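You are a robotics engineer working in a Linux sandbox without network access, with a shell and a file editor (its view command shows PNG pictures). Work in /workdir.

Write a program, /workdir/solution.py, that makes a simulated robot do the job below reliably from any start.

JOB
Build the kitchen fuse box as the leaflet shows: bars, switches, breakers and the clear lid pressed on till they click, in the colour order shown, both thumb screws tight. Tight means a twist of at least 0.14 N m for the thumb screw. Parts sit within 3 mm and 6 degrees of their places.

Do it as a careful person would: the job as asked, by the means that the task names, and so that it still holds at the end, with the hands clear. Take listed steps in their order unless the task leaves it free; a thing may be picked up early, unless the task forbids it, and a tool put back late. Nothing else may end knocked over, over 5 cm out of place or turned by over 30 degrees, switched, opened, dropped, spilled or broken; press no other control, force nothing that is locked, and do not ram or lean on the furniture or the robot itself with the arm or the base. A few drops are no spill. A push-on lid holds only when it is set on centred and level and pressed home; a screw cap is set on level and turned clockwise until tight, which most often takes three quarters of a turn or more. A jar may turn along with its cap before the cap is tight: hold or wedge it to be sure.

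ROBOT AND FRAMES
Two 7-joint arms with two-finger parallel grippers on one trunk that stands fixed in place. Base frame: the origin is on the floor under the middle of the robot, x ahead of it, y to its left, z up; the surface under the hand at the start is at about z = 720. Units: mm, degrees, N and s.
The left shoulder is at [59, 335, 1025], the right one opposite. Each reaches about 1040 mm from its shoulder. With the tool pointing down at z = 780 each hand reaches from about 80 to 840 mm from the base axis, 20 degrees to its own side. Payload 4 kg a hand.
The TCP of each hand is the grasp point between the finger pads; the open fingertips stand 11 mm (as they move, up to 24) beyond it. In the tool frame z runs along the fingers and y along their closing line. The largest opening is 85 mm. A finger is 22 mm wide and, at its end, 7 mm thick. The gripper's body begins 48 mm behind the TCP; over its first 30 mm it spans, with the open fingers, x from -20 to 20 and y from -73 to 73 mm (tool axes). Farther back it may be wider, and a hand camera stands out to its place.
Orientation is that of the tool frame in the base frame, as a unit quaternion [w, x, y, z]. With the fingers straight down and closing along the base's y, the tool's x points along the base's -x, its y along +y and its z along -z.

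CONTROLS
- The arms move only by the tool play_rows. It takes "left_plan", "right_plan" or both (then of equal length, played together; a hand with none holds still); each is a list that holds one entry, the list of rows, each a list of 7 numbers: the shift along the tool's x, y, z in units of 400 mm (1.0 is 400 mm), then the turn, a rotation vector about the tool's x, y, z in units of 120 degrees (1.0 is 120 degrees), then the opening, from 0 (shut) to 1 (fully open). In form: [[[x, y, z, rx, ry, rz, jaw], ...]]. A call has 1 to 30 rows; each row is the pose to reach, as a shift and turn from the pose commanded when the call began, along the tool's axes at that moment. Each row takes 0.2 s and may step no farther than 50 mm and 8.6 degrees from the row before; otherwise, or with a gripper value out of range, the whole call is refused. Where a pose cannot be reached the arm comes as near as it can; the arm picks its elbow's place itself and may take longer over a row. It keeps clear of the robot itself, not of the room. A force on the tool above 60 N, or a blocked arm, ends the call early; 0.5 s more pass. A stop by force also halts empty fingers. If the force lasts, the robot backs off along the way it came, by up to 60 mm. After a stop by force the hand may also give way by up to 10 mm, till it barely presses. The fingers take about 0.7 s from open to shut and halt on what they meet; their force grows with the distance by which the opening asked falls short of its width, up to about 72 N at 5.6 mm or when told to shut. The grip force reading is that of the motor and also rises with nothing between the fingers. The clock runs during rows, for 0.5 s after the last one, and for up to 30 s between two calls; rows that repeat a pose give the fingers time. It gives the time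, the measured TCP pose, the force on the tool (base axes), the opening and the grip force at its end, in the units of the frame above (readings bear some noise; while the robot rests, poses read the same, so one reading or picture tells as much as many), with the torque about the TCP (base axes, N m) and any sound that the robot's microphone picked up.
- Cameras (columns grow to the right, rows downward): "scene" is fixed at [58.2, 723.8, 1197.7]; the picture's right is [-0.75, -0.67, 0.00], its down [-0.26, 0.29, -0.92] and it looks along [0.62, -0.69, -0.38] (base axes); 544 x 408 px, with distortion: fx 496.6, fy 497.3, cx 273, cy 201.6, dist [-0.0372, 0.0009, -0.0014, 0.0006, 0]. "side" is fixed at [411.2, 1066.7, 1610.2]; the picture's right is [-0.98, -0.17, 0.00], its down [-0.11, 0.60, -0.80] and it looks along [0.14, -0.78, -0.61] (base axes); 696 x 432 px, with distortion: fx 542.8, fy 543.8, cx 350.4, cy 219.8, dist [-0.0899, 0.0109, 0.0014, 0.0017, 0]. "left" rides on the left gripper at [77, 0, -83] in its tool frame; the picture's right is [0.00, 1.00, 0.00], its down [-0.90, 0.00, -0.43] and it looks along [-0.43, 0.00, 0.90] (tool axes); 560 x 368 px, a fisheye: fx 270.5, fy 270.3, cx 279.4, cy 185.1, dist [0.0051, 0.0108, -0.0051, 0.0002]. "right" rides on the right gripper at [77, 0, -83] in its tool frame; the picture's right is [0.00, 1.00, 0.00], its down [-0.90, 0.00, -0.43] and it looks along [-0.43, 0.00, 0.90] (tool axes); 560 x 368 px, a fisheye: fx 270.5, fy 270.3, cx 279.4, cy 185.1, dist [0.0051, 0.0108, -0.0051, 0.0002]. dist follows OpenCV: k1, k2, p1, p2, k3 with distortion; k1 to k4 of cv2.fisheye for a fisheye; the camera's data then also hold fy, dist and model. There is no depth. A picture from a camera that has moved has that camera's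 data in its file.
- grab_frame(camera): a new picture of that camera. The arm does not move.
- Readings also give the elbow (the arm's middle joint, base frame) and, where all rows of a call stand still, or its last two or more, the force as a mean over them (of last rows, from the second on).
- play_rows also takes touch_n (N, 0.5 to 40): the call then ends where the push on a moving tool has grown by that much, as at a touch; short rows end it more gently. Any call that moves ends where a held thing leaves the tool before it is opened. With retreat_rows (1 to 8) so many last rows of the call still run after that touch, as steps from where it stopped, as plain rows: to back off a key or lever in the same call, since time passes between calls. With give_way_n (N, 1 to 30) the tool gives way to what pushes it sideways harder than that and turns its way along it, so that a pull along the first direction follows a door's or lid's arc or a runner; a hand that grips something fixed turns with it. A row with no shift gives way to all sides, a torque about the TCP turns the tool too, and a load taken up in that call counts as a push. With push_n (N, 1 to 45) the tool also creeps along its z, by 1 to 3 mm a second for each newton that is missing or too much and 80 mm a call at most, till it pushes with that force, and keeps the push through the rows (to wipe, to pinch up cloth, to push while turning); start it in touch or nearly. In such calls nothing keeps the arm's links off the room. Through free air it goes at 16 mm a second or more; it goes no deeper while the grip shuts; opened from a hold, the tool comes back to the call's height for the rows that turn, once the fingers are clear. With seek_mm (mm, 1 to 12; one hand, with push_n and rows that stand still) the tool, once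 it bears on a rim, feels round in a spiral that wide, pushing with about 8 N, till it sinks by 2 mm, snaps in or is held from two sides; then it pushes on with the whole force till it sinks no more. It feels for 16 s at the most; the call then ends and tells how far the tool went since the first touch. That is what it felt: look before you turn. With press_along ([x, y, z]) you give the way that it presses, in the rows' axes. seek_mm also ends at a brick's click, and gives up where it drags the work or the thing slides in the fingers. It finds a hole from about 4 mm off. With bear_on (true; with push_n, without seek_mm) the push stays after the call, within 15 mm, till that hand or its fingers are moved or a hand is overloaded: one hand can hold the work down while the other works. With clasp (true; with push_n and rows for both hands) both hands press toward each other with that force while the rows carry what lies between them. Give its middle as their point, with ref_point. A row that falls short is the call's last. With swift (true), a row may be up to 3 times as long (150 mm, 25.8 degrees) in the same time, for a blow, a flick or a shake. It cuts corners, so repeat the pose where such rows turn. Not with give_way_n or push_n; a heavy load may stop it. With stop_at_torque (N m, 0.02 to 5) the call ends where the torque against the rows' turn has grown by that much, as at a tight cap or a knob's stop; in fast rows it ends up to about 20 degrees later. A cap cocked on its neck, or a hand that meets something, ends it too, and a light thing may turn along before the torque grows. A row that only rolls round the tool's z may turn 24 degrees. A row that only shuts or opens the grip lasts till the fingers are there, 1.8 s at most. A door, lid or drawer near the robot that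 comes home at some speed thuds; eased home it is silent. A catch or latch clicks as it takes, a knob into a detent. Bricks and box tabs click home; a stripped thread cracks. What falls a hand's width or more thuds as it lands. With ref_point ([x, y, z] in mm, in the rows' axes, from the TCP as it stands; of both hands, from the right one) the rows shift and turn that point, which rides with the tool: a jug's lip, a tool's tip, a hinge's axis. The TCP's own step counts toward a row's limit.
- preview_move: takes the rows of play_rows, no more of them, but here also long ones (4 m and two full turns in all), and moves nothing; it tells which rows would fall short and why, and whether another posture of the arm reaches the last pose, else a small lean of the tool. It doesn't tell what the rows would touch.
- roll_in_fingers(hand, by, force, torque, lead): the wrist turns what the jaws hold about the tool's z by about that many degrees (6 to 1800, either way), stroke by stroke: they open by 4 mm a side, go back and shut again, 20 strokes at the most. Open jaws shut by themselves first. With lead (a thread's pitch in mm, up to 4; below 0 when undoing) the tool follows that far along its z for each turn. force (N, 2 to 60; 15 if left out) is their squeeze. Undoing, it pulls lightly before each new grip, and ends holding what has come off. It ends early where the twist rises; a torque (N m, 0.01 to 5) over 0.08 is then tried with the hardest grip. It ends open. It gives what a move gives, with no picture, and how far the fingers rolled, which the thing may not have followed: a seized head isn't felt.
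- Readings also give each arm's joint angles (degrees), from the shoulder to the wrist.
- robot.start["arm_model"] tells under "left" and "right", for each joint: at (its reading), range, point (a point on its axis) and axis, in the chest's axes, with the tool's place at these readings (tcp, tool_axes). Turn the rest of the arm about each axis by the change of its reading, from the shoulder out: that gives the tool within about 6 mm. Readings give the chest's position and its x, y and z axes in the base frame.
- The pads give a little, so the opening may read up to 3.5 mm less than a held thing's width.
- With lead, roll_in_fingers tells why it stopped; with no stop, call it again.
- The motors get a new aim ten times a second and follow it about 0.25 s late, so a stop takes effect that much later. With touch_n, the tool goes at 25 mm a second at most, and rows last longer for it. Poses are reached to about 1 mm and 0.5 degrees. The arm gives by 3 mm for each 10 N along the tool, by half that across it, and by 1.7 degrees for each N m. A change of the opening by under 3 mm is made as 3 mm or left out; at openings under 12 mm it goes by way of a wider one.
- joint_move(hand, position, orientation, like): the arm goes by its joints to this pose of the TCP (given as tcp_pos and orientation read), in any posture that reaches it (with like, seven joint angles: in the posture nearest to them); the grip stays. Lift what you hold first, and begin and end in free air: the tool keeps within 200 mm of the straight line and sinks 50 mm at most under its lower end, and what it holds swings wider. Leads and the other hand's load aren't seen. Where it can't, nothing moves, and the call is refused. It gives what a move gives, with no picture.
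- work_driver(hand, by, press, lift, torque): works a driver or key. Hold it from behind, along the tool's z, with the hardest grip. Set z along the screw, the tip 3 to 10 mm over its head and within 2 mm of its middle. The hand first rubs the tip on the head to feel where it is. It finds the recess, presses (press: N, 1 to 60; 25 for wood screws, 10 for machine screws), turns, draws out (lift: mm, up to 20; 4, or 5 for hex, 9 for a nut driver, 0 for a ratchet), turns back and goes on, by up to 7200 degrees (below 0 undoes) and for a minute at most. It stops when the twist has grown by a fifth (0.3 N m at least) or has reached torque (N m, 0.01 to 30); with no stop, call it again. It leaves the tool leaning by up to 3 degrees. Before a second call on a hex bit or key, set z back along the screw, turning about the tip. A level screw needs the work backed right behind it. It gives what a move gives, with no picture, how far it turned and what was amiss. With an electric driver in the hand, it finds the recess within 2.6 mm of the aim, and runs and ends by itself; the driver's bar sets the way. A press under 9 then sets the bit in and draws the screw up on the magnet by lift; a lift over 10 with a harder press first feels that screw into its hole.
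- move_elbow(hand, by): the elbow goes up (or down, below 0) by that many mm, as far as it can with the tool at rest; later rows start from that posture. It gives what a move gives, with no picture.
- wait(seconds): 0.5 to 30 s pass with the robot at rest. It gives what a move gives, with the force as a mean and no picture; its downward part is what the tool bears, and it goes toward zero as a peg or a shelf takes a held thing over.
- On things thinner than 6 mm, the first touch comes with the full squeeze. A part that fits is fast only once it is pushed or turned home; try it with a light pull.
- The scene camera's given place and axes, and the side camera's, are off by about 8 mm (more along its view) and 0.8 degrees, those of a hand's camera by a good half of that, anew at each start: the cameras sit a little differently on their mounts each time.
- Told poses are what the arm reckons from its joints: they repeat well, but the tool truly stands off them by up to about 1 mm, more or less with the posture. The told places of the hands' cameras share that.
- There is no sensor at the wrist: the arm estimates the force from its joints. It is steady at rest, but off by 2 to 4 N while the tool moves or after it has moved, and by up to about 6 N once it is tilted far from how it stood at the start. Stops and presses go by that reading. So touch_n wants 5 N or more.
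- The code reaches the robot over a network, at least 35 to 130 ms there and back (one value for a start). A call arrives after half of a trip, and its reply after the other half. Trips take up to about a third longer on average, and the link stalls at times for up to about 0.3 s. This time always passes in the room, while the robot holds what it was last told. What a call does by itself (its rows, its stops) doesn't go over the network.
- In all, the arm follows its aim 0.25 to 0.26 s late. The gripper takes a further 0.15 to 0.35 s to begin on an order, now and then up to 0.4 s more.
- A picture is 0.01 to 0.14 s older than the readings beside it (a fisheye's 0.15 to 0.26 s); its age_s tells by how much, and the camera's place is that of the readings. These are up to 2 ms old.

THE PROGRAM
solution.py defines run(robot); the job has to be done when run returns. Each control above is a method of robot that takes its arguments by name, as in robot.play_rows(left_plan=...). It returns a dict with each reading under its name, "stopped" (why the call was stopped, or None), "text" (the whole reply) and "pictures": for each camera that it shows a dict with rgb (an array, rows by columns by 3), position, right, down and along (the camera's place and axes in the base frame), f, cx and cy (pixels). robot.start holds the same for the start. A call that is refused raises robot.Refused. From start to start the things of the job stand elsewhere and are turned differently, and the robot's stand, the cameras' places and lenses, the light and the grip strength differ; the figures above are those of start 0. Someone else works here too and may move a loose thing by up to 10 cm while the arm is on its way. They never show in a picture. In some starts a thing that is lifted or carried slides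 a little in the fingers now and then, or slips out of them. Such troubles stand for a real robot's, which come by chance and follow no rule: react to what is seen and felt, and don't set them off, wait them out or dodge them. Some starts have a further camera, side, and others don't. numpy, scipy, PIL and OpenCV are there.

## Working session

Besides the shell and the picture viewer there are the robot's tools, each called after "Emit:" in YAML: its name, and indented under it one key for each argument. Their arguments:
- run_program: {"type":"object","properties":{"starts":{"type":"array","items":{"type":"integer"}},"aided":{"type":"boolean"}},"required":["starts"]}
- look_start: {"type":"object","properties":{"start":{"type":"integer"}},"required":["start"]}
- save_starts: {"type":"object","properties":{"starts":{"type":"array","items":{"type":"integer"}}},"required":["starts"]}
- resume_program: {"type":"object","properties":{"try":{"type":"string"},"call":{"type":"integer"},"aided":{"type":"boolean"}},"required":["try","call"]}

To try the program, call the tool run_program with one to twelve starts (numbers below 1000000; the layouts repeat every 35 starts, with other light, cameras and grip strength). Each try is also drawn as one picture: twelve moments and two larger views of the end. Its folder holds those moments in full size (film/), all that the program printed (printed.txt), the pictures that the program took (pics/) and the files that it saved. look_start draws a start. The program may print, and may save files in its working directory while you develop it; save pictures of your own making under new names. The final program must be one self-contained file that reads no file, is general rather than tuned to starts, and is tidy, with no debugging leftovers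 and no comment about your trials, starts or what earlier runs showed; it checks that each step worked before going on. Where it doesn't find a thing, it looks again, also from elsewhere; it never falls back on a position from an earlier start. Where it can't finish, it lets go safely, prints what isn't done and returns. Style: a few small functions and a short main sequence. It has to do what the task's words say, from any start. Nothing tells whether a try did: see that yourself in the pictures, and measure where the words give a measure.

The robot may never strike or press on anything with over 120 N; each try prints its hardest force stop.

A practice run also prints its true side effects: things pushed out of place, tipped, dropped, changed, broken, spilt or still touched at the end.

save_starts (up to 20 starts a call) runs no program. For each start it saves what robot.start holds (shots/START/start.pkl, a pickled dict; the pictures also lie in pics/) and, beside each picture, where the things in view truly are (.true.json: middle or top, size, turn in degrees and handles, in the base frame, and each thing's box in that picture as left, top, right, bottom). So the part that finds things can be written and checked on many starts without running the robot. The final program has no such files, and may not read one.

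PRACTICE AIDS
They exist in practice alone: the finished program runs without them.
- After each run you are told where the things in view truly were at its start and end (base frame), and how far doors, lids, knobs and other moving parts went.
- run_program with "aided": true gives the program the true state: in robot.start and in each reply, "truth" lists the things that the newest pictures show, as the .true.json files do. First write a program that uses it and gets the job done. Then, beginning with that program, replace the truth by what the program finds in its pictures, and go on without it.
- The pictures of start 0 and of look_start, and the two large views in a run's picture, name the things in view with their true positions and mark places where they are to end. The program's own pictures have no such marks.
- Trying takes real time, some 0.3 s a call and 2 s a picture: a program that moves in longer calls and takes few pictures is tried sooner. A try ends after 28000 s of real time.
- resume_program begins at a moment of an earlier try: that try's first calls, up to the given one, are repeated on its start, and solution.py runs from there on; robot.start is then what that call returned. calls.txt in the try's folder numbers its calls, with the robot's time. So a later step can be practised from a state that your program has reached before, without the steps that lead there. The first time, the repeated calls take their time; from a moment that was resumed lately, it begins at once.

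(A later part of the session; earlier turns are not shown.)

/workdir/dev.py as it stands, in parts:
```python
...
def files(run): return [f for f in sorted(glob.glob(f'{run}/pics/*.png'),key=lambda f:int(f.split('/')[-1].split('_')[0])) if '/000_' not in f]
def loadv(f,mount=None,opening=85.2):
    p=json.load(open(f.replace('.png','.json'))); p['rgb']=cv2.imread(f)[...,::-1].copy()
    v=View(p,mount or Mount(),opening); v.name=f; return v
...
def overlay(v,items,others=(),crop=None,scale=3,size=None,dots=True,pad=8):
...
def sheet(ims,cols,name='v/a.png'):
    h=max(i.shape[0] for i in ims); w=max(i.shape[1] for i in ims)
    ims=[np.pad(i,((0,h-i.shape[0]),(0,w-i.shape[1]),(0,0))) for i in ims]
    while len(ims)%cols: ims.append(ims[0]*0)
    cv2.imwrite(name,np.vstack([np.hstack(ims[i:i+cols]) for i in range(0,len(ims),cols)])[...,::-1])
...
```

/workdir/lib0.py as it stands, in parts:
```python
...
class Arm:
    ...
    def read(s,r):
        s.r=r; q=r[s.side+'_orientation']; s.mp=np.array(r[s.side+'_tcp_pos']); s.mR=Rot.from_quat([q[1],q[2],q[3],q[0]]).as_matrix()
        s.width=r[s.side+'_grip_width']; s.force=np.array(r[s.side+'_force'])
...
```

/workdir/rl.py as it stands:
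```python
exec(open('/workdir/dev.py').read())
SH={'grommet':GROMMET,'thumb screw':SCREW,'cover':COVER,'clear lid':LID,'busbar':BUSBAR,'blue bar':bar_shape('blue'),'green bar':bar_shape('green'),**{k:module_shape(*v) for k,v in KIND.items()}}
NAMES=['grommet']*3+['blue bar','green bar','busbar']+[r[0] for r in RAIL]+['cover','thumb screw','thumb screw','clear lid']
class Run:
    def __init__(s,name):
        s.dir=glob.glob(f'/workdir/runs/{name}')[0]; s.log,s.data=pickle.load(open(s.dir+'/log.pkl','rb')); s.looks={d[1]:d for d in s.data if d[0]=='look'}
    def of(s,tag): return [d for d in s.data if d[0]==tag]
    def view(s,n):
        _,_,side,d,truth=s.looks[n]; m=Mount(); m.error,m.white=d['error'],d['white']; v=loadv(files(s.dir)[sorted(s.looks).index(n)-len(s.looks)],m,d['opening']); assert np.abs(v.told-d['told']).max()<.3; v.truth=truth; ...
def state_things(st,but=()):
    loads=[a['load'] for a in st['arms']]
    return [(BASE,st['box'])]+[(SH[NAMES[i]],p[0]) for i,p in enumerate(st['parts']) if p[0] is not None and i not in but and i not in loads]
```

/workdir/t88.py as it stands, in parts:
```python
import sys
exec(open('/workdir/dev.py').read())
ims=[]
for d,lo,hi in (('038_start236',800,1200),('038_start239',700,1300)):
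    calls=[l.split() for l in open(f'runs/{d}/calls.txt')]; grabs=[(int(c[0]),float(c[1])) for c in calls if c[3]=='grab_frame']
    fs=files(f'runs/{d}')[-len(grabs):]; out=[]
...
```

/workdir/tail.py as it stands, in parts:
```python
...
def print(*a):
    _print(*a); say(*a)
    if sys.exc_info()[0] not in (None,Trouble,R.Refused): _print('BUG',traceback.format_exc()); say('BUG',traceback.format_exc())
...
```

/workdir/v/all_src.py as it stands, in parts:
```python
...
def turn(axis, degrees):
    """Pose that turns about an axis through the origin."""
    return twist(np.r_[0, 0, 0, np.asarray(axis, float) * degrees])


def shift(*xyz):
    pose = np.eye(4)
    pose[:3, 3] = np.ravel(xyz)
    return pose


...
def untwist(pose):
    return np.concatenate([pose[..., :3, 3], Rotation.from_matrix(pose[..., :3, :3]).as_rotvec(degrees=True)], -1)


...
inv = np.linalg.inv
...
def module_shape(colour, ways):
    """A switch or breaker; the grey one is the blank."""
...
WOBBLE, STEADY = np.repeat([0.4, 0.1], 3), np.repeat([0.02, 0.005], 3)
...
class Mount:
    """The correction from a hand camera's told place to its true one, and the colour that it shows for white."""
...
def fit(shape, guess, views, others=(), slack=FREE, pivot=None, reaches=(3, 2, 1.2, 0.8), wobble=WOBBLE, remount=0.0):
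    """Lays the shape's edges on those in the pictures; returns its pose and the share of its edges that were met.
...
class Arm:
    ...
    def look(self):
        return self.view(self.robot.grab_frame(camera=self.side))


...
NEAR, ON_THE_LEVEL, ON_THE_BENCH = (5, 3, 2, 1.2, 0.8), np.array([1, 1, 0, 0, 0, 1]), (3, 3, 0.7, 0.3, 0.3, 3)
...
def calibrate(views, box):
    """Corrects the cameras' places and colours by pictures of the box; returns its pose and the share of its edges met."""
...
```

```bash
cd /workdir && cat > t90.py <<'E'
import sys
exec(open('/workdir/dev.py').read())
np.set_printoptions(precision=1,suppress=True,linewidth=200)
ims=[]; S=module_shape('red',2)
for d,y0,ns,ys in (('038_start236',-40,(449,457,461,531),-225),('038_start239',10,(469,477,481,551),-175)):
    calls=[l.split() for l in open(f'runs/{d}/calls.txt')]; grabs=[int(c[0]) for c in calls if c[3]=='grab_frame']
    fs=files(f'runs/{d}')[-len(grabs):]; M={k:Mount() for k in('left','right')}; ld=lambda f,o=85.2:loadv(f,M['left' if 'left' in f else 'right'],o)
    box,sup=calibrate([ld(f) for f in fs[12:22]],shift(707,y0,732)); print(d,untwist(box),round(sup,2))
    v=ld(fs[grabs.index(ns[0])]); pose,s=fit(S,shift(755,ys-.5,732),[v],(),ON_THE_BENCH,None,NEAR,STEADY); print(' sight',untwist(pose),round(s,2),'tool z',v.tool[:3,2].round(2))
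    pickle.dump((M,box),open(f'v/cal{d[-3:]}.pkl','wb'))
    for n in ns[1:]:
        v=ld(fs[grabs.index(n)],35.8); best=[]
        for dz in range(-10,11,4):
            for a in range(-24,25,6):
                g=shift(v.tool[:3,3]+(0,0,-76+dz))@shift(0,0,60)@turn(Y,a)@shift(0,0,-60)
                g=shift(v.tool[:3,:3]@(0,0,0))@g
                for dx in(-6,0,6,12):
                    p,s=fit(S,shift(dx,0,0)@g,[v],(),(4,2,4,1,5,1),g@shift(0,0,60),(4,3,2,1.2,.8),STEADY); best.append((s,p))
        s,p=max(best,key=lambda x:x[0]); print(' ',n,'part',untwist(p),round(s,2),'in tool',(inv(v.tool)@p)[:3,3],'tool',v.tool[:3,3],v.tool[:3,2].round(2))
        if n!=ns[1]: ims.append(overlay(v,[(S,p)],crop=(190,70,370,270),scale=2))
sheet(ims,4,'v/b.png')
E
OMP_NUM_THREADS=1 timeout 500 python3 t90.py; sed -n 461,480p runs/038_start236/calls.txt | awk '{printf "%s ",$2}'
```

```text
038_start236 [707.2 -39.4 732.    0.    0.   -0. ] 0.53
 sight [ 754.  -225.1  729.9    0.1    0.    -0.1] 0.69 tool z [-0.  0. -1.]
  457 part [ 706.4 -119.2  771.4    0.3    0.7   -0.4] 0.47 in tool [ 5.8 -0.4 93.5] tool [ 700.5 -119.5  864.9] [ 0. -0. -1.]
  461 part [ 711.6 -118.7  741.4    0.2   -2.4   -0.1] 0.63 in tool [ 6.2 -0.6 95. ] tool [ 701.2 -119.   836. ] [ 0. -0. -1.]
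  531 part [ 594.9 -266.2  739.9    0.3  -12.3    0.3] 0.54 in tool [17.6 -0.1 91.7] tool [ 572.3 -266.8  830.5] [ 0.1  0.  -1. ]
038_start239 [706.8  11.  732.    0.    0.   -0.1] 0.57
 sight [ 754.2 -174.7  730.5   -0.     0.1   -0.1] 0.67 tool z [ 0. -0. -1.]
  477 part [663.7 -69.1 798.9  -0.2  23.    0.5] 0.32 in tool [-29.8   0.3  67.2] tool [693.6 -68.5 866. ] [-0.  0. -1.]
  481 part [698.4 -69.6 750.4  -0.4   5.9  -0.2] 0.35 in tool [11.3  0.8 89.1] tool [696.5 -69.2 840.1] [-0.1  0.  -1. ]
  551 part [ 612.1 -300.4  743.3    0.1  -14.     0.6] 0.5 in tool [33.2  0.  87. ] tool [ 587.4 -300.8  833.1] [-0.1  0.  -1. ]
858.8 860.5 861.8 862.9 864.3 865.2 866.6 867.5 869.2 870.1 871.4 872.4 873.8 874.8 876.5 877.4 878.8 879.9 881.2 882.1 
```

View /workdir/v/b.png

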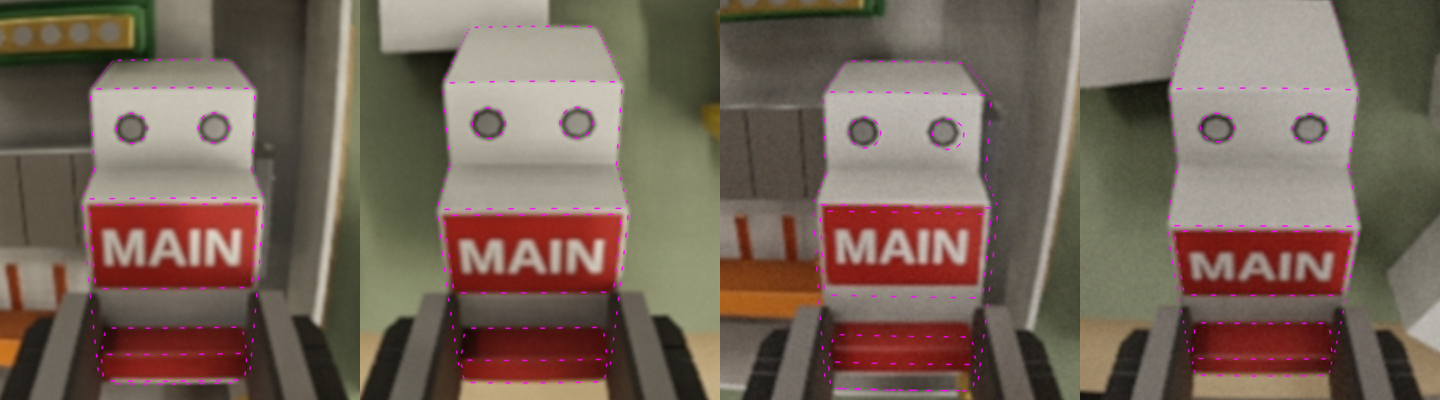

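```bash
cd /workdir && cat > t91.py <<'E'
exec(open('/workdir/rl.py').read())
np.set_printoptions(precision=1,suppress=True,linewidth=200)
ims=[]
for d in sorted(glob.glob('/workdir/runs/03[67]_*')):
    r=Run(d.split('/')[-1]); boxes={x[1] for x in r.of('box')}
    L=[x for x in r.of('load') if x[2]=='main switch' and x[1] in boxes]; _,n,name,c,held,grip=L[-1]; v=r.view(n)
    taps=[round(x[3][v.side+'_tcp_pos'][2]-(737.9-(v.tool@held)[2,3]+v.tool[2,3]),1) for x in r.log[n:n+9] if x[2].get('touch_n')==6]
    print(d[-3:],round(grip,1),'first',L[0][3][:3,3],'held',held[:3,3],'tilt',round(np.degrees(np.arcsin(held[0,2])),1),'tool z',v.tool[2,3].round(),'taps',taps)
    if len(ims)<4: ims.append(overlay(v,[(SH[name],v.tool@held)],crop=(190,70,370,270),scale=2))
sheet(ims,4,'v/b.png')
E
OMP_NUM_THREADS=1 timeout 300 python3 t91.py
```

```text
204 35.8 first [13.   0.  65.2] held [12.3  0.6 65.3] tilt 0.5 tool z 838.0 taps [np.float64(3.6)]
205 35.9 first [12.5  0.  64.8] held [12.6 -0.  65.9] tilt 0.0 tool z 838.0 taps [np.float64(1.7)]
206 36.0 first [ 5.8  0.  65.4] held [ 5.1 -0.1 66.1] tilt 0.4 tool z 836.0 taps [np.float64(0.6)]
207 36.0 first [13.2  0.  65.2] held [13.3  0.2 64.7] tilt -0.0 tool z 838.0 taps [np.float64(3.3)]
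208 36.0 first [12.7  0.  65.6] held [11.9 -0.2 67.4] tilt -0.0 tool z 835.0 taps [np.float64(-1.2)]
209 35.8 first [12.8  0.  67.2] held [12.2  0.1 66.1] tilt 0.2 tool z 839.0 taps [np.float64(3.9)]
210 36.0 first [13.5  0.  65.6] held [13.5  0.1 65.7] tilt 0.1 tool z 839.0 taps [np.float64(3.4)]
211 36.0 first [-4.8  0.  66.4] held [-6.   0.3 67.8] tilt 15.1 tool z 837.0 taps [np.float64(1.0)]
212 36.0 first [ 6.2  0.  65.4] held [ 5.5 -0.1 66. ] tilt 0.4 tool z 838.0 taps [np.float64(2.2)]
213 35.9 first [ 5.9  0.  66. ] held [ 6.1  0.  65.8] tilt 0.1 tool z 834.0 taps [np.float64(1.6)]
214 36.0 first [12.8  0.  66. ] held [12.2  0.3 66.4] tilt 0.1 tool z 837.0 taps [np.float64(1.3)]
215 36.0 first [ 5.8  0.  66.2] held [ 5.1  0.2 65.6] tilt 0.5 tool z 838.0 taps [np.float64(3.4)]
216 36.0 first [-5.1  0.  65.5] held [-5.3  0.2 65.9] tilt 14.9 tool z 835.0 taps [np.float64(1.1)]
217 36.0 first [ 5.5  0.  66.1] held [ 4.8 -0.1 67.2] tilt 0.3 tool z 834.0 taps [np.float64(-1.8)]
218 35.8 first [13.2  0.  65.8] held [12.3 -0.5 67.1] tilt 0.2 tool z 834.0 taps [np.float64(-1.9)]
219 36.0 first [-5.8  0.  67.4] held [-5.8  0.2 67.5] tilt 14.7 tool z 838.0 taps [np.float64(0.2)]
220 35.9 first [13.3  0.  64.9] held [ 9.5 -0.2 68.4] tilt 3.7 tool z 835.0 taps [np.float64(0.0)]
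221 36.0 first [13.3  0.  65.8] held [12.3 -0.2 67.3] tilt 0.3 tool z 837.0 taps [np.float64(-1.1)]
222 35.9 first [ 6.6  0.  65.1] held [ 6.4  0.  65.3] tilt 0.2 tool z 835.0 taps [np.float64(1.0)]
223 35.9 first [-4.7  0.  65.3] held [-4.3  0.1 65.4] tilt 14.7 tool z 839.0 taps [np.float64(3.6)]
224 36.1 first [12.5  0.  65.3] held [12.  -0.1 66.3] tilt 0.1 tool z 834.0 taps [np.float64(-0.9)]
225 35.9 first [12.9  0.  66.2] held [12.3 -0.3 66.9] tilt 0.2 tool z 836.0 taps [np.float64(0.0)]
226 35.9 first [-3.7  0.  65.5] held [-4.8  0.  67.2] tilt 14.7 tool z 837.0 taps [np.float64(0.0)]
227 36.0 first [12.9  0.  65.5] held [12.6 -0.2 66.2] tilt 0.0 tool z 835.0 taps [np.float64(-0.5)]
```

View /workdir/v/b.png

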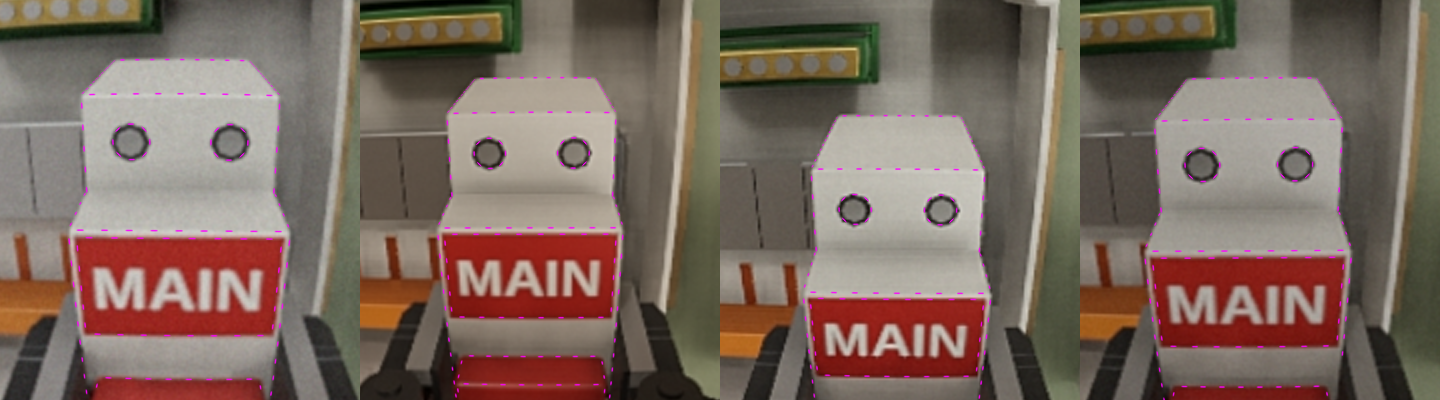

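```bash
cd /workdir && md5sum solution.py solution_final.py && wc -l solution.py src/*.py && ls runs | tail -15 && ls runs/038_start233/pics | tail -12
```

```text
87ce4ba93ee76933452b153f4712c121  solution.py
87ce4ba93ee76933452b153f4712c121  solution_final.py
  1805 solution.py
   181 src/a_geom.py
    96 src/b_parts.py
   172 src/c_view.py
    59 src/d_kin.py
   106 src/e_arm.py
   344 src/f_bench.py
   198 src/h_plan.py
    95 src/i_kit.py
   213 src/j_world.py
   268 src/k_skills.py
    73 src/l_main.py
  3610 total
037_start225
037_start226
037_start227
038_start228
038_start229
038_start230
038_start231
038_start232
038_start233
038_start234
038_start235
038_start236
038_start237
038_start238
038_start239
972_right.json
972_right.png
976_right.json
976_right.png
980_right.json
980_right.png
983_right.json
983_right.png
988_right.json
988_right.png
997_left.json
997_left.png
```

```bash
cd /workdir && cat src/e_arm.py src/j_world.py
```

```text
# ---------------------------------------------------------------- one arm

FULL_OPENING = 85
DOWN = turn(X, 180)


class Trouble(Exception):
    """A step did not go as planned."""


def attempt(step, *arguments):
    """Takes a step and tells whether it went well; whatever went wrong is left to the next step to put right."""
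    try:
        step(*arguments)
    except Exception as trouble:
        print(f'Trouble: {trouble}')
        return False
    return True


class Arm:
    """An arm with its gripper and its camera.

    load is the part in its fingers, held that part's pose in the tool frame and grip its width;
    snapped tells whether that part has been heard to snap in, and not to pop out since.
    """

    def __init__(self, robot, side):
        self.robot, self.side, self.kinematics = robot, side, Kinematics(robot.start, side)
        self.parking = shift(self.kinematics.shoulder * (1, 1.35, 1) + 360 * X) @ turn(Y, -10) @ DOWN
        self.bias, self.mount, self.load, self.held, self.grip, self.snapped = np.zeros(3), Mount(), None, SAME, 0, False
        self.note(robot.start)
        self.jaw = min(self.width, FULL_OPENING)
        self.view(robot.start)

    def note(self, reply):
        """Takes in the readings of a reply."""
        position, quaternion, self.joints, self.width, self.force, self.squeeze = (
            np.array(reply[f'{self.side}_{name}']) for name in ('tcp_pos', 'orientation', 'joint angles', 'grip_width', 'force', 'grasp_force'))
        self.pose = shift(position - self.bias)
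        self.pose[:3, :3] = Rotation.from_quat(np.roll(quaternion, -1)).as_matrix()
        self.text, self.stopped = reply['text'], reply.get('stopped') or ''
        self.snapped = (self.snapped or 'snap' in self.text or 'click' in self.text) and 'pop' not in self.text
        if self.load and self.width < self.grip / 2:
            self.unload().lose('has slipped out of the fingers')

    def unload(self):
        """Takes the load to be no longer held, and to be where the fingers left it."""
        part, self.load = self.load, None
        part.place(self.pose @ self.held)
        return part

    def move(self, *goals, jaw=None, step=40, still=0, **options):
        """Goes straight from goal to goal, then rests for so many rows; tells whether it got there unhindered."""
        self.jaw = self.jaw if jaw is None else min(jaw, FULL_OPENING)
        path = [self.pose]
        for goal in goals:
            way = apart(goal, path[-1])
            count = int(max(norm(way[:3]) / step, norm(way[3:]) / (24 if options.get('swift') else 8))) + 1
            path += list(nudge(path[-1], way * np.arange(1, count + 1)[:, None] / count))
        path = np.array(path[1:] + path[-1:] * still)
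        while len(path):
            rows = untwist(inv(self.pose) @ path[:30]) / np.repeat([400, 120], 3)
            rows = np.c_[rows, np.full(len(rows), self.jaw / FULL_OPENING)]
            self.note(self.robot.play_rows(**{f'{self.side}_plan': [rows.tolist()]}, **options))
            if 'left the tool' in self.stopped:
                path = path[norm(apart(path[:30], self.pose)).argmin():]
            elif self.stopped or 'out of reach' in self.text:
                return False
            else:
                path = path[30:]
        return True

    def posture(self, goal, *later):
        """Joint angles for a pose, with the elbow where it also suits the later poses."""
        joints, awkward = self.kinematics.postures(np.array([goal, *later]))
        wraps = np.abs(np.diff(joints, axis=0)).max((0, 2), initial=0) > 180
        return joints[0, (awkward.max(0) + 50 * wraps + np.abs(joints[0] - self.joints).max(1) / 100).argmin()]

    def swing(self, goal, posture):
        """Goes by the joints through free air; where the robot finds no way, the elbow is raised first."""
        quaternion = np.roll(Rotation.from_matrix(goal[:3, :3]).as_quat(), 1)
        order = dict(hand=self.side, position=(goal[:3, 3] + self.bias).tolist(), orientation=quaternion.tolist(), like=posture.tolist())
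        try:
            self.note(self.robot.joint_move(**order))
        except self.robot.Refused:
            self.note(self.robot.move_elbow(hand=self.side, by=150))
            self.note(self.robot.joint_move(**order))

    def column(self, tool, *heights, along_pads=False):
        """Poses from one height over a tool pose to another, drawn in where they would be out of reach."""
        way = unit(Z - along_pads * tool[2, 1] * tool[:3, 1])
        count = int(abs(heights[1] - heights[0]) / 39) + 2
        return self.kinematics.within_reach(np.array([shift(way * height) @ tool for height in np.linspace(*heights, count)]))

    def view(self, reply):
        """The reply's picture; its camera place shows by how much the position readings are off."""
        view = View(reply['pictures'][self.side], self.mount, float(self.width))
        self.bias = self.bias + self.pose[:3, 3] - view.tool[:3, 3]
        self.pose[:3, 3] = view.tool[:3, 3]
        return view

    def look(self):
        return self.view(self.robot.grab_frame(camera=self.side))


# ---------------------------------------------------------------- moving about and keeping track

OVERVIEW = [(560, 460, 1000), (740, 460, 1040), (740, 280, 1040), (560, 280, 1000), (560, 100, 1000), (740, 100, 1040)]
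CALIBRATION = [(25, 0, 0), (25, 90, 0), (55, 20, 0), (25, -90, 0), (10, -150, 0)]
ALL_ROUND, FARTHER_OUT = [(0, -120, 18), (0, 0, 12), (0, 120, 18)], [(10, 110, 0), (25, 0, 0), (10, -110, 0)]
NEAR, ON_THE_LEVEL, ON_THE_BENCH = (5, 3, 2, 1.2, 0.8), np.array([1, 1, 0, 0, 0, 1]), (3, 3, 0.7, 0.3, 0.3, 3)


def slab(name, size, height, pose):
    return Thing(name, Shape([Block('', *size, (0, height))], 0), pose)


def passing_over(arm, heights, tools, gap):
    """The tool poses, raised to a level at which the hand and its load clear the heights, and drawn within reach."""
    widths = [round(arm.grip)] if arm.load else [0, FULL_OPENING - PLAY]
    points = np.vstack([points for width in widths for points in hand_points(width)])
    points = np.r_[points, carry(arm.held, arm.load.shape.edge)] if arm.load else points
    for _ in range(4):
        tools = arm.kinematics.within_reach(tools)
        places = carry(tools, points)
        level = (tools[:, 2, 3] + (height_at(heights, places) + gap - places[..., 2]).max(1)).max()
        tools[:, 2, 3] = np.maximum(tools[:, 2, 3], level)
    return arm.kinematics.within_reach(tools)


def fly(arm, heights, goal, *later):
    """Brings a hand over everything to the goal, or as near above it as there is room; an empty hand opens there."""
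    goal = passing_over(arm, heights, goal[None], 12)[0]
    posture = arm.posture(goal, *later)
    count = int(max(norm((goal - arm.pose)[:3, 3]) / 39, np.abs(posture - arm.joints).max() / 7.5)) + 2
    path = np.linspace(arm.pose, goal, count)
    path[1:-1, :3, :3] = arm.kinematics.orientation(np.linspace(arm.joints, posture, count))[1:-1]
    path = passing_over(arm, np.maximum(heights, MAT_TOP + 62), path, 22)
    rise = path[0, 2, 3] - arm.pose[2, 3]
    for leg in (arm.column(arm.pose, 0, rise), path) if rise > 3 else (path,):
        arrived = arm.move(*leg[1:])
        if arm.stopped:
            raise Trouble(f'the {arm.side} arm was stopped on its way')
    if not arrived or np.abs(posture - arm.joints).max() > 25:
        arm.move(arm.column(arm.pose, 0, 30)[-1])
        arm.swing(arm.column(path[-1], 0, 30)[-1], posture)
    arm.move(*arm.column(goal, arm.pose[2, 3] - goal[2, 3], 0)[1:], jaw=None if arm.load else FULL_OPENING, still=2)


def find_box(views):
    """The pose of the box's base, which stands on the mat."""
    scan = Scan(views, [slab('mat', (2000, 2000), MAT_THICKNESS, shift(700, 0, TABLE))], [], BENCH_LOW, BENCH_HIGH)
    guesses = scan.guesses(Thing('base', BASE), (Z,), 4, False)
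    fits = [refine(BASE, pose, views, []) for guess in guesses for pose in (guess, reversed_pose(BASE, guess))]
    return max(fits, key=lambda found: found[1], default=(None, 0))


def upright_at(pose, height):
    """The pose's place and heading, level at this height."""
    return shift(*pose[:2, 3], height) @ turn(Z, np.degrees(np.arctan2(pose[1, 0], pose[0, 0])))


def calibrate(views, box):
    """Corrects the cameras' places and colours by pictures of the box; returns its pose and the share of its edges met."""
    for reaches in ((16, 16, 12, 12, 10, 10), (10, 10, 7, 7, 5, 5), (7, 5, 5, 3, 3, 2), (4, 3, 2, 1.2, 0.8), (2, 1.2, 0.8, 0.8)):
        box, support = fit(BASE, box, views, slack=(5, 5, 3, 0.1, 0.1, 1), reaches=reaches, remount=1)
    points, samples = carry(box, BASE.face), collections.defaultdict(list)
    for view in views:
        facing = (BASE.face_colour == 'white') & ((unit(view.pose[:3, 3] - points) @ box[:3, :3] * BASE.face_out).sum(1) > 0.5)
        samples[view.mount] += list(sample(view.rgb, view.project(points[unhidden(view, points, facing, [(BASE, box)])])))
    for mount, colours in samples.items():
        mount.white = np.median(colours, 0)
    return upright_at(box, MAT_TOP), support


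class Bench:
    """The two arms, and what is known of the things round them; that is stale once a hand has met something unforeseen."""

    def __init__(self, robot):
        self.arms, self.parts = [Arm(robot, side) for side in ('left', 'right')], kit()
        self.mat, self.base, self.stale = Thing('mat', MAT), Thing('base', BASE), False
        self.scenery = [slab('unseen', (900, 2000), 130, shift(900, 0, TABLE))]

    def things(self, *but):
        but = [*but, *(arm.load for arm in self.arms)]
        return [thing for thing in (self.mat, self.base, *self.scenery, *self.parts) if thing.pose is not None and thing not in but]

    def loose(self):
        return [part for part in self.parts if not part.fitted]

    def fitted(self):
        return [part for part in self.parts if part.fitted]

    def room(self, *but, margins=MARGINS):
        return Room(self.arms, self.things(*but), margins)

    def park(self, *arms):
        for arm in arms:
            if norm((arm.pose - arm.parking)[:3, 3]) > 100:
                fly(arm, height_map(self.things(), 25), arm.parking)

    def travel(self, arm, goal, *later):
        self.park(*(other for other in self.arms if other is not arm))
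        fly(arm, height_map(self.things(), 25), goal, *later)

    def overview(self, offset):
        """Pictures of the whole bench from straight above."""
        for (arm, side), place in itertools.product(zip(self.arms, BOTH), OVERVIEW):
            self.travel(arm, shift(np.add(place, offset) * (1, side, 1)) @ DOWN @ turn(Z, 90) @ inv(CAMERA))
            yield arm.look()

    def peer(self, arm, point, distance, angles):
        """Pictures of a spot, with the hand at each of these leans towards the robot, headings and tilts."""
        heading = np.degrees(np.arctan2(*(point - arm.kinematics.shoulder)[1::-1]))
        for lean, yaw, tilt in angles:
            camera = turn(Z, heading) @ turn(Y, -lean) @ turn(Z, yaw) @ turn(Y, tilt) @ DOWN @ CAMERA
            self.travel(arm, shift(point - camera[:3, 3] - distance * camera[:3, 2]) @ camera @ inv(CAMERA))
            yield arm.look()

    def survey(self):
        """Finds the box, learns the cameras' errors from it, and finds all that lies round it."""
        views = []
        for offset in ((0, 0, 0), (-40, -80, 0), (30, 60, 30)):
            views += self.overview(offset)
            if self.base.pose is None:
                self.meet_box(views)
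            if self.base.pose is not None and self.take_stock(views):
                return
        if self.base.pose is None:
            raise Trouble('the box is not to be found')

    def meet_box(self, views):
        box, mark = find_box(views)
        if mark < 0.2:
            return
        close = [view for arm in self.arms[::-1] for view in self.peer(arm, box[:3, 3] + 13 * Z, 270, CALIBRATION)]
        box, support = calibrate(close, upright_at(box, MAT_TOP))
        if support > 0.4:
            self.mat.place(box), self.base.place(box)
            heaps = find_heaps(Scan(views, [self.mat], [], BENCH_LOW, BENCH_HIGH))
            leaflet = Thing('leaflet', LEAFLET, find_leaflet(views, box, solids([self.base]))[0])
            self.scenery = [leaflet, Thing('clutter', SURROUNDINGS, box), *heaps]

    def locate(self, parts, views, middle, reach, least):
        """Looks in pictures for parts within reach of a spot: round the box, then in and on it."""
        box, built = self.base.pose, [self.base, *self.fitted()]
        low, high = np.maximum(middle - reach, BENCH_LOW), np.minimum(middle + reach, BENCH_HIGH - (100, 0))
        find(parts, views, [self.mat], [*self.things(self.mat), slab('roof', (170, 250), 40, box)], low, high, least)
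        low, high = np.maximum(low, box[:2, 3] - BASE.high[:2]), np.minimum(high, box[:2, 3] + BASE.high[:2])
        if (high - low > 20).all():
            find([part for part in parts if part.handled], views, [self.mat, *built], self.things(self.mat, *built), low, high, max(least, 0.42))

    def take_stock(self, views):
        """Finds the loose parts anew, the plain blank last; tells whether none is missing."""
        loose = self.loose()
        for part in loose:
            part.pose = None
        for parts in ([part for part in loose if part.name != 'blank module'], loose):
            self.locate(parts, views, self.base.pose[:2, 3], 520, 0)
        for part in loose:
            part.sure = part.pose is not None and part.pose[2, 2] > 0.9
            part.tumbled |= part.handled or not part.sure
        return all(part.pose is not None for part in loose)

    def look_over(self):
        """Takes stock again, each time from slightly different places."""
        self.take_stock(list(self.overview(np.random.default_rng().uniform(-40, 40, 3))))
        self.stale = False

    def search(self, part):
        """Looks for a part from all round where it was last known, then farther out, then over the whole bench."""
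        if part.pose is not None:
            last, spot, part.pose = part.pose, part.middle, None
            spot[2] = min(spot[2], height_at(height_map(self.things()), spot) + 15)
            arm = min(self.arms, key=lambda arm: norm(arm.kinematics.shoulder - spot))
            views, part.glimpses = part.glimpses, []
            for distance, angles, reach, least in ((185, ALL_ROUND, 90, 0.5), (320, FARTHER_OUT, 230, 0)):
                views += self.peer(arm, spot, distance, angles)
                self.locate([part], views, spot[:2], reach, least)
                if part.pose is not None:
                    way, angle = part.offset(last)
                    part.sure, part.tumbled = way < 90 or part.pose[2, 2] > 0.9, part.tumbled or way > 10 or angle > 20
                    return
        part.tumbled = True
        self.look_over()
        if part.pose is None:
            part.lose('is not to be found')

    def sight(self, part, view, guesses, slack=ON_THE_BENCH, least=0.25):
        """Corrects a part's pose by one picture, which has to show it near one of the guesses."""
        others = neighbours(part.shape, part.pose, solids(self.things(part, self.mat)))
        guesses = [*guesses, settle(part.shape, guesses[0], [view], others, (4, 2), ON_THE_LEVEL)]
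        fits = [fit(part.shape, guess, [view], others, slack, shift(part.middle), NEAR, STEADY) for guess in guesses]
        marks = [abs(support * colour_mark(colour_tests(part.shape, pose, [view], others), pose)) ** 0.5 for pose, support in fits]
        if max(marks) < least:
            part.glimpses = [view]
            part.lose('is not where it was')
        part.place(fits[np.argmax(marks)][0])
        if min(part.offset(guess)[0] for guess in guesses[:-1]) > 8:
            part.lose('has moved')
        return marks

    def box_in(self, view, *hiding):
        """The box's pose as one picture shows it; where the mat has slid, what is on it is taken to have gone along."""
        shape, box = assembly(tuple(self.fitted())), self.base.pose
        others = [(other, pose) for other, pose in [*solids(self.things(self.mat, self.base, *self.fitted())), *hiding] if other is not LID]
        fits = [fit(shape, box, [view], neighbours(shape, box, others), slack, None, reaches, STEADY)
                for slack, reaches in (((1.5, 1.5, 1, 0.15, 0.15, 0.2), NEAR), ((8, 8, 1, 0.15, 0.15, 2), (16, 11, 8, *NEAR)))]
        pose, support = fits[fits[1][1] > fits[0][1] + 0.1]
        if support < 0.15:
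            raise Trouble('the box is not to be seen')
        slide = upright_at(pose, MAT_TOP) @ inv(box)
        if norm(carry(slide @ box, BASE.corners) - carry(box, BASE.corners)).max() > 3.5:
            for thing in self.things(*self.scenery):
                thing.place(slide @ thing.pose)
        return pose
```

```bash
cd /workdir && cat src/k_skills.py src/l_main.py
```

```text
# ---------------------------------------------------------------- handling parts

HOVER, GIVE, LIFTS, MOST_SAG = 33, 0.72, (3, 3, 8), 9
TAPS = sorted(itertools.product(np.arange(-5, 6), (0, 0.8, -0.8, 1.6, -1.6)), key=lambda tap: np.hypot(tap[0], 2.7 * tap[1]))[:33]
SLIDES = np.array(sorted(itertools.product(range(-10, 11), [0], range(-10, 11), [0], np.linspace(-12, 12, 17), [0]), key=np.linalg.norm))
THREAD_PITCH, STROKE, STALL_TWIST, SQUEEZE = 0.8, 8, 0.3, 33
QUARTER_OVER = shift(GROMMET.centre) @ turn(X, 90) @ shift(-GROMMET.centre)


def need_room(bench, arm, part, tool, width):
    nearby = np.array([shift(x, y, 2) @ tool for x, y in itertools.product((-2, 0, 2), repeat=2)])
    if np.isinf(Room([arm], bench.things(part), TIGHT).costs(nearby, round(width), 0)).all():
        raise Trouble(f'the hand has no room with the {part.name}')


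def lower(arm, tool, height=0, **options):
    """Feels its way down to a height over a tool pose; returns how far short of that it met something."""
    column = arm.column(tool, arm.pose[2, 3] - tool[2, 3], height, along_pads=not arm.load)
    arm.move(column[0], still=1, **options)
    arm.move(*column[1:], step=5, touch_n=8)
    return arm.pose[2, 3] - column[-1, 2, 3]


def withdraw(arm):
    arm.move(*arm.column(arm.pose, 0, 30, along_pads=True)[1:], step=10)


def grasp_on(arm, part, grip):
    """Shuts the fingers on a part; where it is not as wide as expected, lets go and backs off."""
    arm.move(jaw=0, still=1)
    if abs(arm.width - grip.width) > grip.leeway:
        crosswise = part.shape is GROMMET and abs(arm.width + grip.width - np.ptp(GROMMET.corners, 0)[1:].sum()) < 1.5
        arm.move(jaw=grip.width + PLAY, still=1)
        withdraw(arm)
        if not crosswise:
            part.misses[grip.width] += 1
            part.lose('was not grasped as planned')
        part.place(laid_flat(GROMMET, part.pose @ QUARTER_OVER))
        part.tumbled = True
        raise Trouble('the grommet lies a quarter turn from how it seemed')


def pick(bench, part, hop):
    """Grasps a part where the hand's camera shows it, and lifts it."""
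    arm, grasp = hop.arm, inv(part.pose) @ hop.start @ hop.grasp
    bench.travel(arm, shift(0, 0, 45) @ part.pose @ grasp)
    bench.sight(part, arm.look(), [part.pose])
    tool = part.pose @ grasp
    need_room(bench, arm, part, tool, hop.grip.width)
    if lower(arm, tool, jaw=hop.grip.width + PLAY) > 3:
        bench.stale = True
        part.misses[hop.grip.width] += 1
        withdraw(arm)
        part.lose('is not free for the fingers')
    miss = (inv(tool) @ arm.pose)[:3, 3]
    grasp_on(arm, part, hop.grip)
    arm.load, arm.held, arm.grip, part.handled = part, shift(-miss * (1, 0, 1)) @ inv(hop.grasp), float(arm.width), True
    withdraw(arm)


def let_go(arm):
    arm.unload()
    arm.move(jaw=arm.grip + PLAY, still=1)
    withdraw(arm)


def look_at_load(arm):
    """Takes a picture and corrects by it how the load sits in the fingers, where it may have slid."""
    view, shape = arm.look(), arm.load.shape
    pads = view.tool @ shift(0, 0, fingertip(arm.grip) - 10)
    poses = twisted(view.tool @ arm.held, pads, SLIDES)
    pose = poses[(edge_marks(view, shape, poses) - 0.03 * norm(SLIDES * (1, 1, 1, 1, 0.5, 1))).argmax()]
    arm.held = inv(view.tool) @ fit(shape, pose, [view], (), (0.6, 0.6, 0.6, 0.5, 0.8, 0.5), pads, (2, 1.2, 0.8), STEADY)[0]
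    return view


def put_down(bench, arm, target):
    """Sets the load down on the bench, which it meets early if it has sagged; what may roll or topple is then to be looked for."""
    part = arm.load
    bench.travel(arm, shift(0, 0, HOVER) @ target @ inv(arm.held))
    look_at_load(arm)
    need_room(bench, arm, part, target @ inv(arm.held), arm.grip)
    early = lower(arm, target @ inv(arm.held))
    arm.held = inv(arm.pose) @ shift(0, 0, -np.clip(early, 0, MOST_SAG)) @ arm.pose @ arm.held
    if early > MOST_SAG:
        bench.stale = True
        raise Trouble(f'something is in the way of the {part.name}')
    let_go(arm)
    part.place(laid_flat(part.shape, part.pose))
    part.misses.clear()
    part.sure, part.tumbled = part.shape is not SCREW and early < 3 and np.abs(part.pose[2, :3]).max() > 0.98, True


def set_aside(bench, arm):
    """Puts the load down somewhere else: on a steady side if the grasp allows, else as it is held."""
    part, room, now = arm.load, Room([arm], bench.things()), arm.pose @ arm.held
    for ups, on_table in itertools.product((part.steady_ups, [now[2, :3]]), (False, True)):
        rests = np.array([rest @ twin for rest in room.rests(part, ups, on_table) for twin in part.twins]).reshape(-1, 4, 4)
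        costs = room.costs(rests @ inv(arm.held), round(arm.grip))[0] + 3 * (norm((rests - now)[:, :2, 3]) < 60)
        if np.isfinite(costs).any():
            put_down(bench, arm, rests[costs.argmin()])
            part.sure = False
            return
    raise Trouble(f'there is no place for the {part.name}')


def empty_hand(bench, arm):
    """Sets the load aside or, at the worst, lowers it on to whatever is below it."""
    for _ in range(3):
        if arm.load:
            attempt(set_aside, bench, arm)
    if part := arm.load:
        lower(arm, shift(0, 0, TABLE - carry(arm.pose @ arm.held, part.shape.corners)[:, 2].min()) @ arm.pose)
        let_go(arm)
        part.lose('had to be let go where it was')


def tell_way_up(bench, grommet):
    """Looks along a standing grommet: the corners of its core lie high between those of the flanges if the groove is below."""
    over = QUARTER_OVER @ QUARTER_OVER
    grommet.place(grommet.pose if grommet.pose[2, 2] > 0 else grommet.pose @ over)
    tools = grommet.pose @ grommet.twins @ turn(Z, 90) @ shift(35, 0, 55) @ DOWN
    costs = Room(bench.arms, []).costs(tools, FULL_OPENING)
    arm, side = np.unravel_index(costs.argmin(), costs.shape)
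    bench.travel(bench.arms[arm], tools[side])
    view = bench.arms[arm].look()
    bench.sight(grommet, view, [grommet.pose])
    middle = middle_of(GROMMET, grommet.pose)
    near = np.sign((view.pose - middle)[:3, 3] @ middle[:3, 1])
    corners = [block.mid * X + block.half * (0, end * near, up) for end, up in ((1, -1), (1, 1), (-1, 1)) for block in GROMMET.blocks]
    gaps, _, slopes = trace(view, carry(middle, np.array(corners)), np.tile(middle[:3, 0], (9, 1)), 2.5)
    rises = (gaps / slopes[:, 2]).reshape(3, 3) @ (-0.5, -0.5, 1)
    grommet.place(grommet.pose if np.median(rises) > 0 else grommet.pose @ over)
    grommet.tumbled = False


def confirm_module(bench, arm, view):
    """Makes sure by its colours that a module is the right one, the right way round; as shadows can mislead, it is doubted only once."""
    part, poses = arm.load, (view.tool @ arm.held, view.tool @ arm.held @ turn(Z, 180))
    if part.snaps and len(part.twins) == 1 and not part.doubted:
        tests = [colour_tests(part.shape, pose, [view], []) for pose in poses]
        if all(map(lacks_colour, tests, poses)):
            part.doubted = bench.stale = True
            raise Trouble(f'the module in the hand does not look like the {part.name}')
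        right, wrong = map(colour_mark, tests, poses)
        if wrong > right + 0.1:
            arm.held, part.doubted = arm.held @ turn(Z, 180), True
            raise Trouble(f'the {part.name} seems to be held back to front')


def aim(bench, arm, seat):
    """The tool pose that brings the load on to its seat, by one picture of both."""
    view = look_at_load(arm)
    confirm_module(bench, arm, view)
    return bench.box_in(view, (arm.load.shape, view.tool @ arm.held)) @ seat @ inv(arm.held)


def feel_in(arm, tool, release):
    """Lowers the load on to its seat, tapping round the aim, mostly along the pads, until it is in its guides."""
    height, across = arm.pose[2, 3] - tool[2, 3], unit(tool[:3, 1] * (1, 1, 0))
    for (along, aside), lift in zip(TAPS, itertools.cycle(LIFTS)):
        spot = shift(along * np.cross(across, Z) + aside * across) @ tool
        arm.move(shift(0, 0, height - arm.pose[2, 3] + tool[2, 3]) @ arm.pose, shift(0, 0, height) @ spot)
        arm.move(shift(0, 0, release - 1) @ spot, step=3, touch_n=6)
        height = arm.pose[2, 3] - tool[2, 3]
        if height < arm.load.entry or arm.snapped:
            return height
        height = max(height + lift, arm.load.entry + 4)
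    raise Trouble(f'the {arm.load.name} does not go in')


def press_home(arm, part):
    """Presses a part down, harder each time, until it clicks, then eases off; the push leans back as the arm's own leans out."""
    way = unit(0.2 * unit((arm.kinematics.shoulder - arm.pose[:3, 3]) * (1, 1, 0)) - Z)
    for force in (25, 35, 45, 45):
        arm.move(still=8, push_n=force, press_along=(way @ arm.pose[:3, :3]).tolist())
        if arm.snapped:
            break
    arm.move(shift(GIVE * min(arm.force @ way, 0) * way) @ arm.pose)
    if not arm.snapped:
        raise Trouble(f'the {part.name} does not click')


def press_again(arm, lid):
    """Presses with the shut fingertips on the middle of a lid that has popped up from its seat."""
    top = lid.middle + LID.centre[2] * Z
    lower(arm, shift(top - carry(arm.pose, fingertip(0) * Z[None])[0]) @ arm.pose, jaw=0)
    press_home(arm, lid)
    withdraw(arm)


def insert(bench, part, hop):
    """Puts the part that has been picked in its place in the box and lets go."""
    arm, seat, hop.arm.snapped = hop.arm, inv(bench.base.pose) @ hop.target, False
    release, seat[2, 3] = seat[2, 3] - part.seat[2, 3], part.seat[2, 3]
    bench.travel(arm, shift(0, part.sidestep, HOVER) @ bench.base.pose @ seat @ inv(arm.held))
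    tool = aim(bench, arm, seat)
    need_room(bench, arm, part, shift(0, 0, release) @ bench.base.pose @ seat @ inv(arm.held), arm.grip)
    lower(arm, shift(0, part.sidestep, 0) @ tool, HOVER)
    arm.move(still=2)
    part.try_in(hop.grip)
    left = feel_in(arm, aim(bench, arm, seat), release) - release
    if part.snaps:
        press_home(arm, part)
    elif left > 1.5:
        arm.move(shift(0, 0, -left) @ arm.pose, step=3, touch_n=12)
    let_go(arm)
    part.sure = False
    bench.travel(arm, arm.pose)
    if part.shape is LID and not arm.snapped:
        press_again(arm, part)
    if not part.snaps:
        check(bench, arm, part)
    elif arm.snapped:
        part.fit_in(bench.base.pose)
    else:
        part.lose('has popped out again')


def check(bench, arm, part):
    """Looks at a part that has just been put in."""
    view = arm.look()
    box = bench.box_in(view)
    bench.sight(part, view, [box @ part.seat, part.pose], (1.5, 1.5, 2, 2, 2, 2), 0.5)
    sunk = max((box @ part.seat - part.pose)[2, 3], 0)
    part.place(shift(0, 0, sunk) @ bench.base.pose @ inv(box) @ part.pose)
    part.sure = True


def turn_knob(arm, stroke, width):
    """Turns a knob on, stroke by stroke; tells whether it came to stall the fingers again and again.

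    The squeeze is kept where the fingers would slip before the thread is strained.
    The arm's torque reading is rough, so a stall counts only among others, and the less the earlier it comes.
    """
    bite, stalls = 6, 0
    for count in range(50):
        arm.move(arm.pose, *stroke[1:], jaw=width - bite, stop_at_torque=STALL_TWIST, swift=True)
        gripped, done = arm.width > width - 3, norm(apart(stroke, arm.pose)[:, 3:]).argmin()
        stalls = stalls + 1 if 'torque' in arm.stopped else max(stalls - 0.5, 0)
        bite = np.clip(bite + (SQUEEZE - arm.squeeze) / 10, 3, 7.7)
        arm.move(arm.pose, *stroke[:max(done, 1)][::-1], jaw=width + PLAY + 2, swift=True)
        arm.move(stroke[0])
        if not gripped or stalls >= max(5, 28 - count):
            return gripped
    return False


def tighten(bench, screw):
    """Turns a screw that stands in its hole down until it puts up twice the twist that is asked for."""
    grip, count = screw.grips[0], len(screw.twins)
    costs = bench.room(screw).holds(screw, [grip], bench.base.pose @ screw.seat, 40)
    costs = np.max([np.roll(costs, k, 1) for k in range(STROKE)], 0) + grip.costs
    if not np.isfinite(costs).any():
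        raise Trouble('there is no room to turn the screw')
    arm, twin, grasp = np.unravel_index(costs.argmin(), costs.shape)
    arm, angles = bench.arms[arm], (twin - np.arange(STROKE)) * 360 / count
    rises = THREAD_PITCH * (angles - angles[-1]) / 360
    stroke = np.array([shift(0, 0, rise) @ screw.seat @ turn(Z, angle) @ grip.tools[grasp] for rise, angle in zip(rises, angles)])
    bench.travel(arm, shift(0, 0, 45) @ bench.base.pose @ stroke[0], *bench.base.pose @ stroke)
    stroke = bench.box_in(arm.look()) @ stroke
    tight = lower(arm, stroke[0], jaw=grip.width + PLAY + 2) < 3 and turn_knob(arm, stroke, grip.width)
    withdraw(arm)
    if not tight:
        screw.lose('does not get tight')
    screw.fit_in(bench.base.pose)


# ---------------------------------------------------------------- the job

def next_hop(bench, part):
    """Which part to move next for this one's sake, and how: itself, or one that is or will be in the way."""
    box, room = bench.base.pose, bench.room(part)
    others = [other for other in bench.loose() if other is not part and other.pose is not None]
    others.sort(key=lambda other: norm(other.middle - part.middle))
    for other in others if part.shape is COVER else ():
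        x, y, _ = carry(inv(box), other.middle[None])[0] / BASE.high
        if x > -1 and abs(y) < (1.32 if x > 1 else 1) and (hop := hop_aside(bench.room(other, margins=TIGHT), other, box[:3, 3])):
            return other, hop
    seats = [shift(0, 0, height) @ box @ part.seat for height in part.releases]
    if hop := hop_towards(room, part, part.shape is GROMMET and part.tumbled and room.rests(part, [Z]) or seats):
        return part, hop
    near = [] if room.reaches(part) else [other for other in others if norm(other.middle - part.middle) < 170]
    for count, other in enumerate(near, 1):
        if bench.room(part, *near[:count]).reaches(part) and (hop := hop_aside(bench.room(other), other, part.middle)):
            return other, hop
    if hop := hop_aside(bench.room(part, margins=TIGHT), part, part.middle):
        return part, hop
    part.lose('cannot be grasped')


def advance(bench, part):
    """Takes the next step towards fitting a part."""
    for arm in bench.arms:
        if arm.load:
            return empty_hand(bench, arm)
    if bench.stale:
        return bench.look_over()
    for other in bench.loose():
        if not other.sure and (other.handled or other is part):
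            return bench.search(other)
    seat = bench.base.pose @ part.seat
    distance, angle = part.offset(seat)
    if angle < 6 and distance < 3 and not part.snaps and part.shape is not SCREW:
        return part.fit_in(bench.base.pose)
    if part.shape is SCREW and distance < part.entry and angle < 15:
        return tighten(bench, part)
    if part.shape is GROMMET and part.tumbled and abs(part.pose[2, 2]) > 0.9:
        return tell_way_up(bench, part)
    mover, hop = next_hop(bench, part)
    if not mover.sure:
        return bench.search(mover)
    pick(bench, mover, hop)
    if norm((hop.target - seat)[:2, 3]) < 1:
        return insert(bench, mover, hop)
    put_down(bench, hop.arm, hop.target)


def fit_part(bench, part):
    """Keeps at one part until it is in or has given too much trouble; repeated trouble calls for a new look over the bench."""
    steps = troubles = 0
    while not part.fitted and steps < 60 and troubles < 20:
        steps += 1
        if not attempt(advance, bench, part):
            troubles += 1
            bench.stale |= troubles % 4 == 0
    return part.fitted


def run(robot):
    bench = Bench(robot)
    if attempt(bench.survey) or attempt(bench.survey):
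        for part in bench.parts:
            if not fit_part(bench, part):
                break
    for arm in bench.arms:
        attempt(empty_hand, bench, arm)
        attempt(bench.park, arm)
    print('Not done: ' + ', '.join(part.name for part in bench.loose()) if bench.loose() else 'The fuse box is built.')
```

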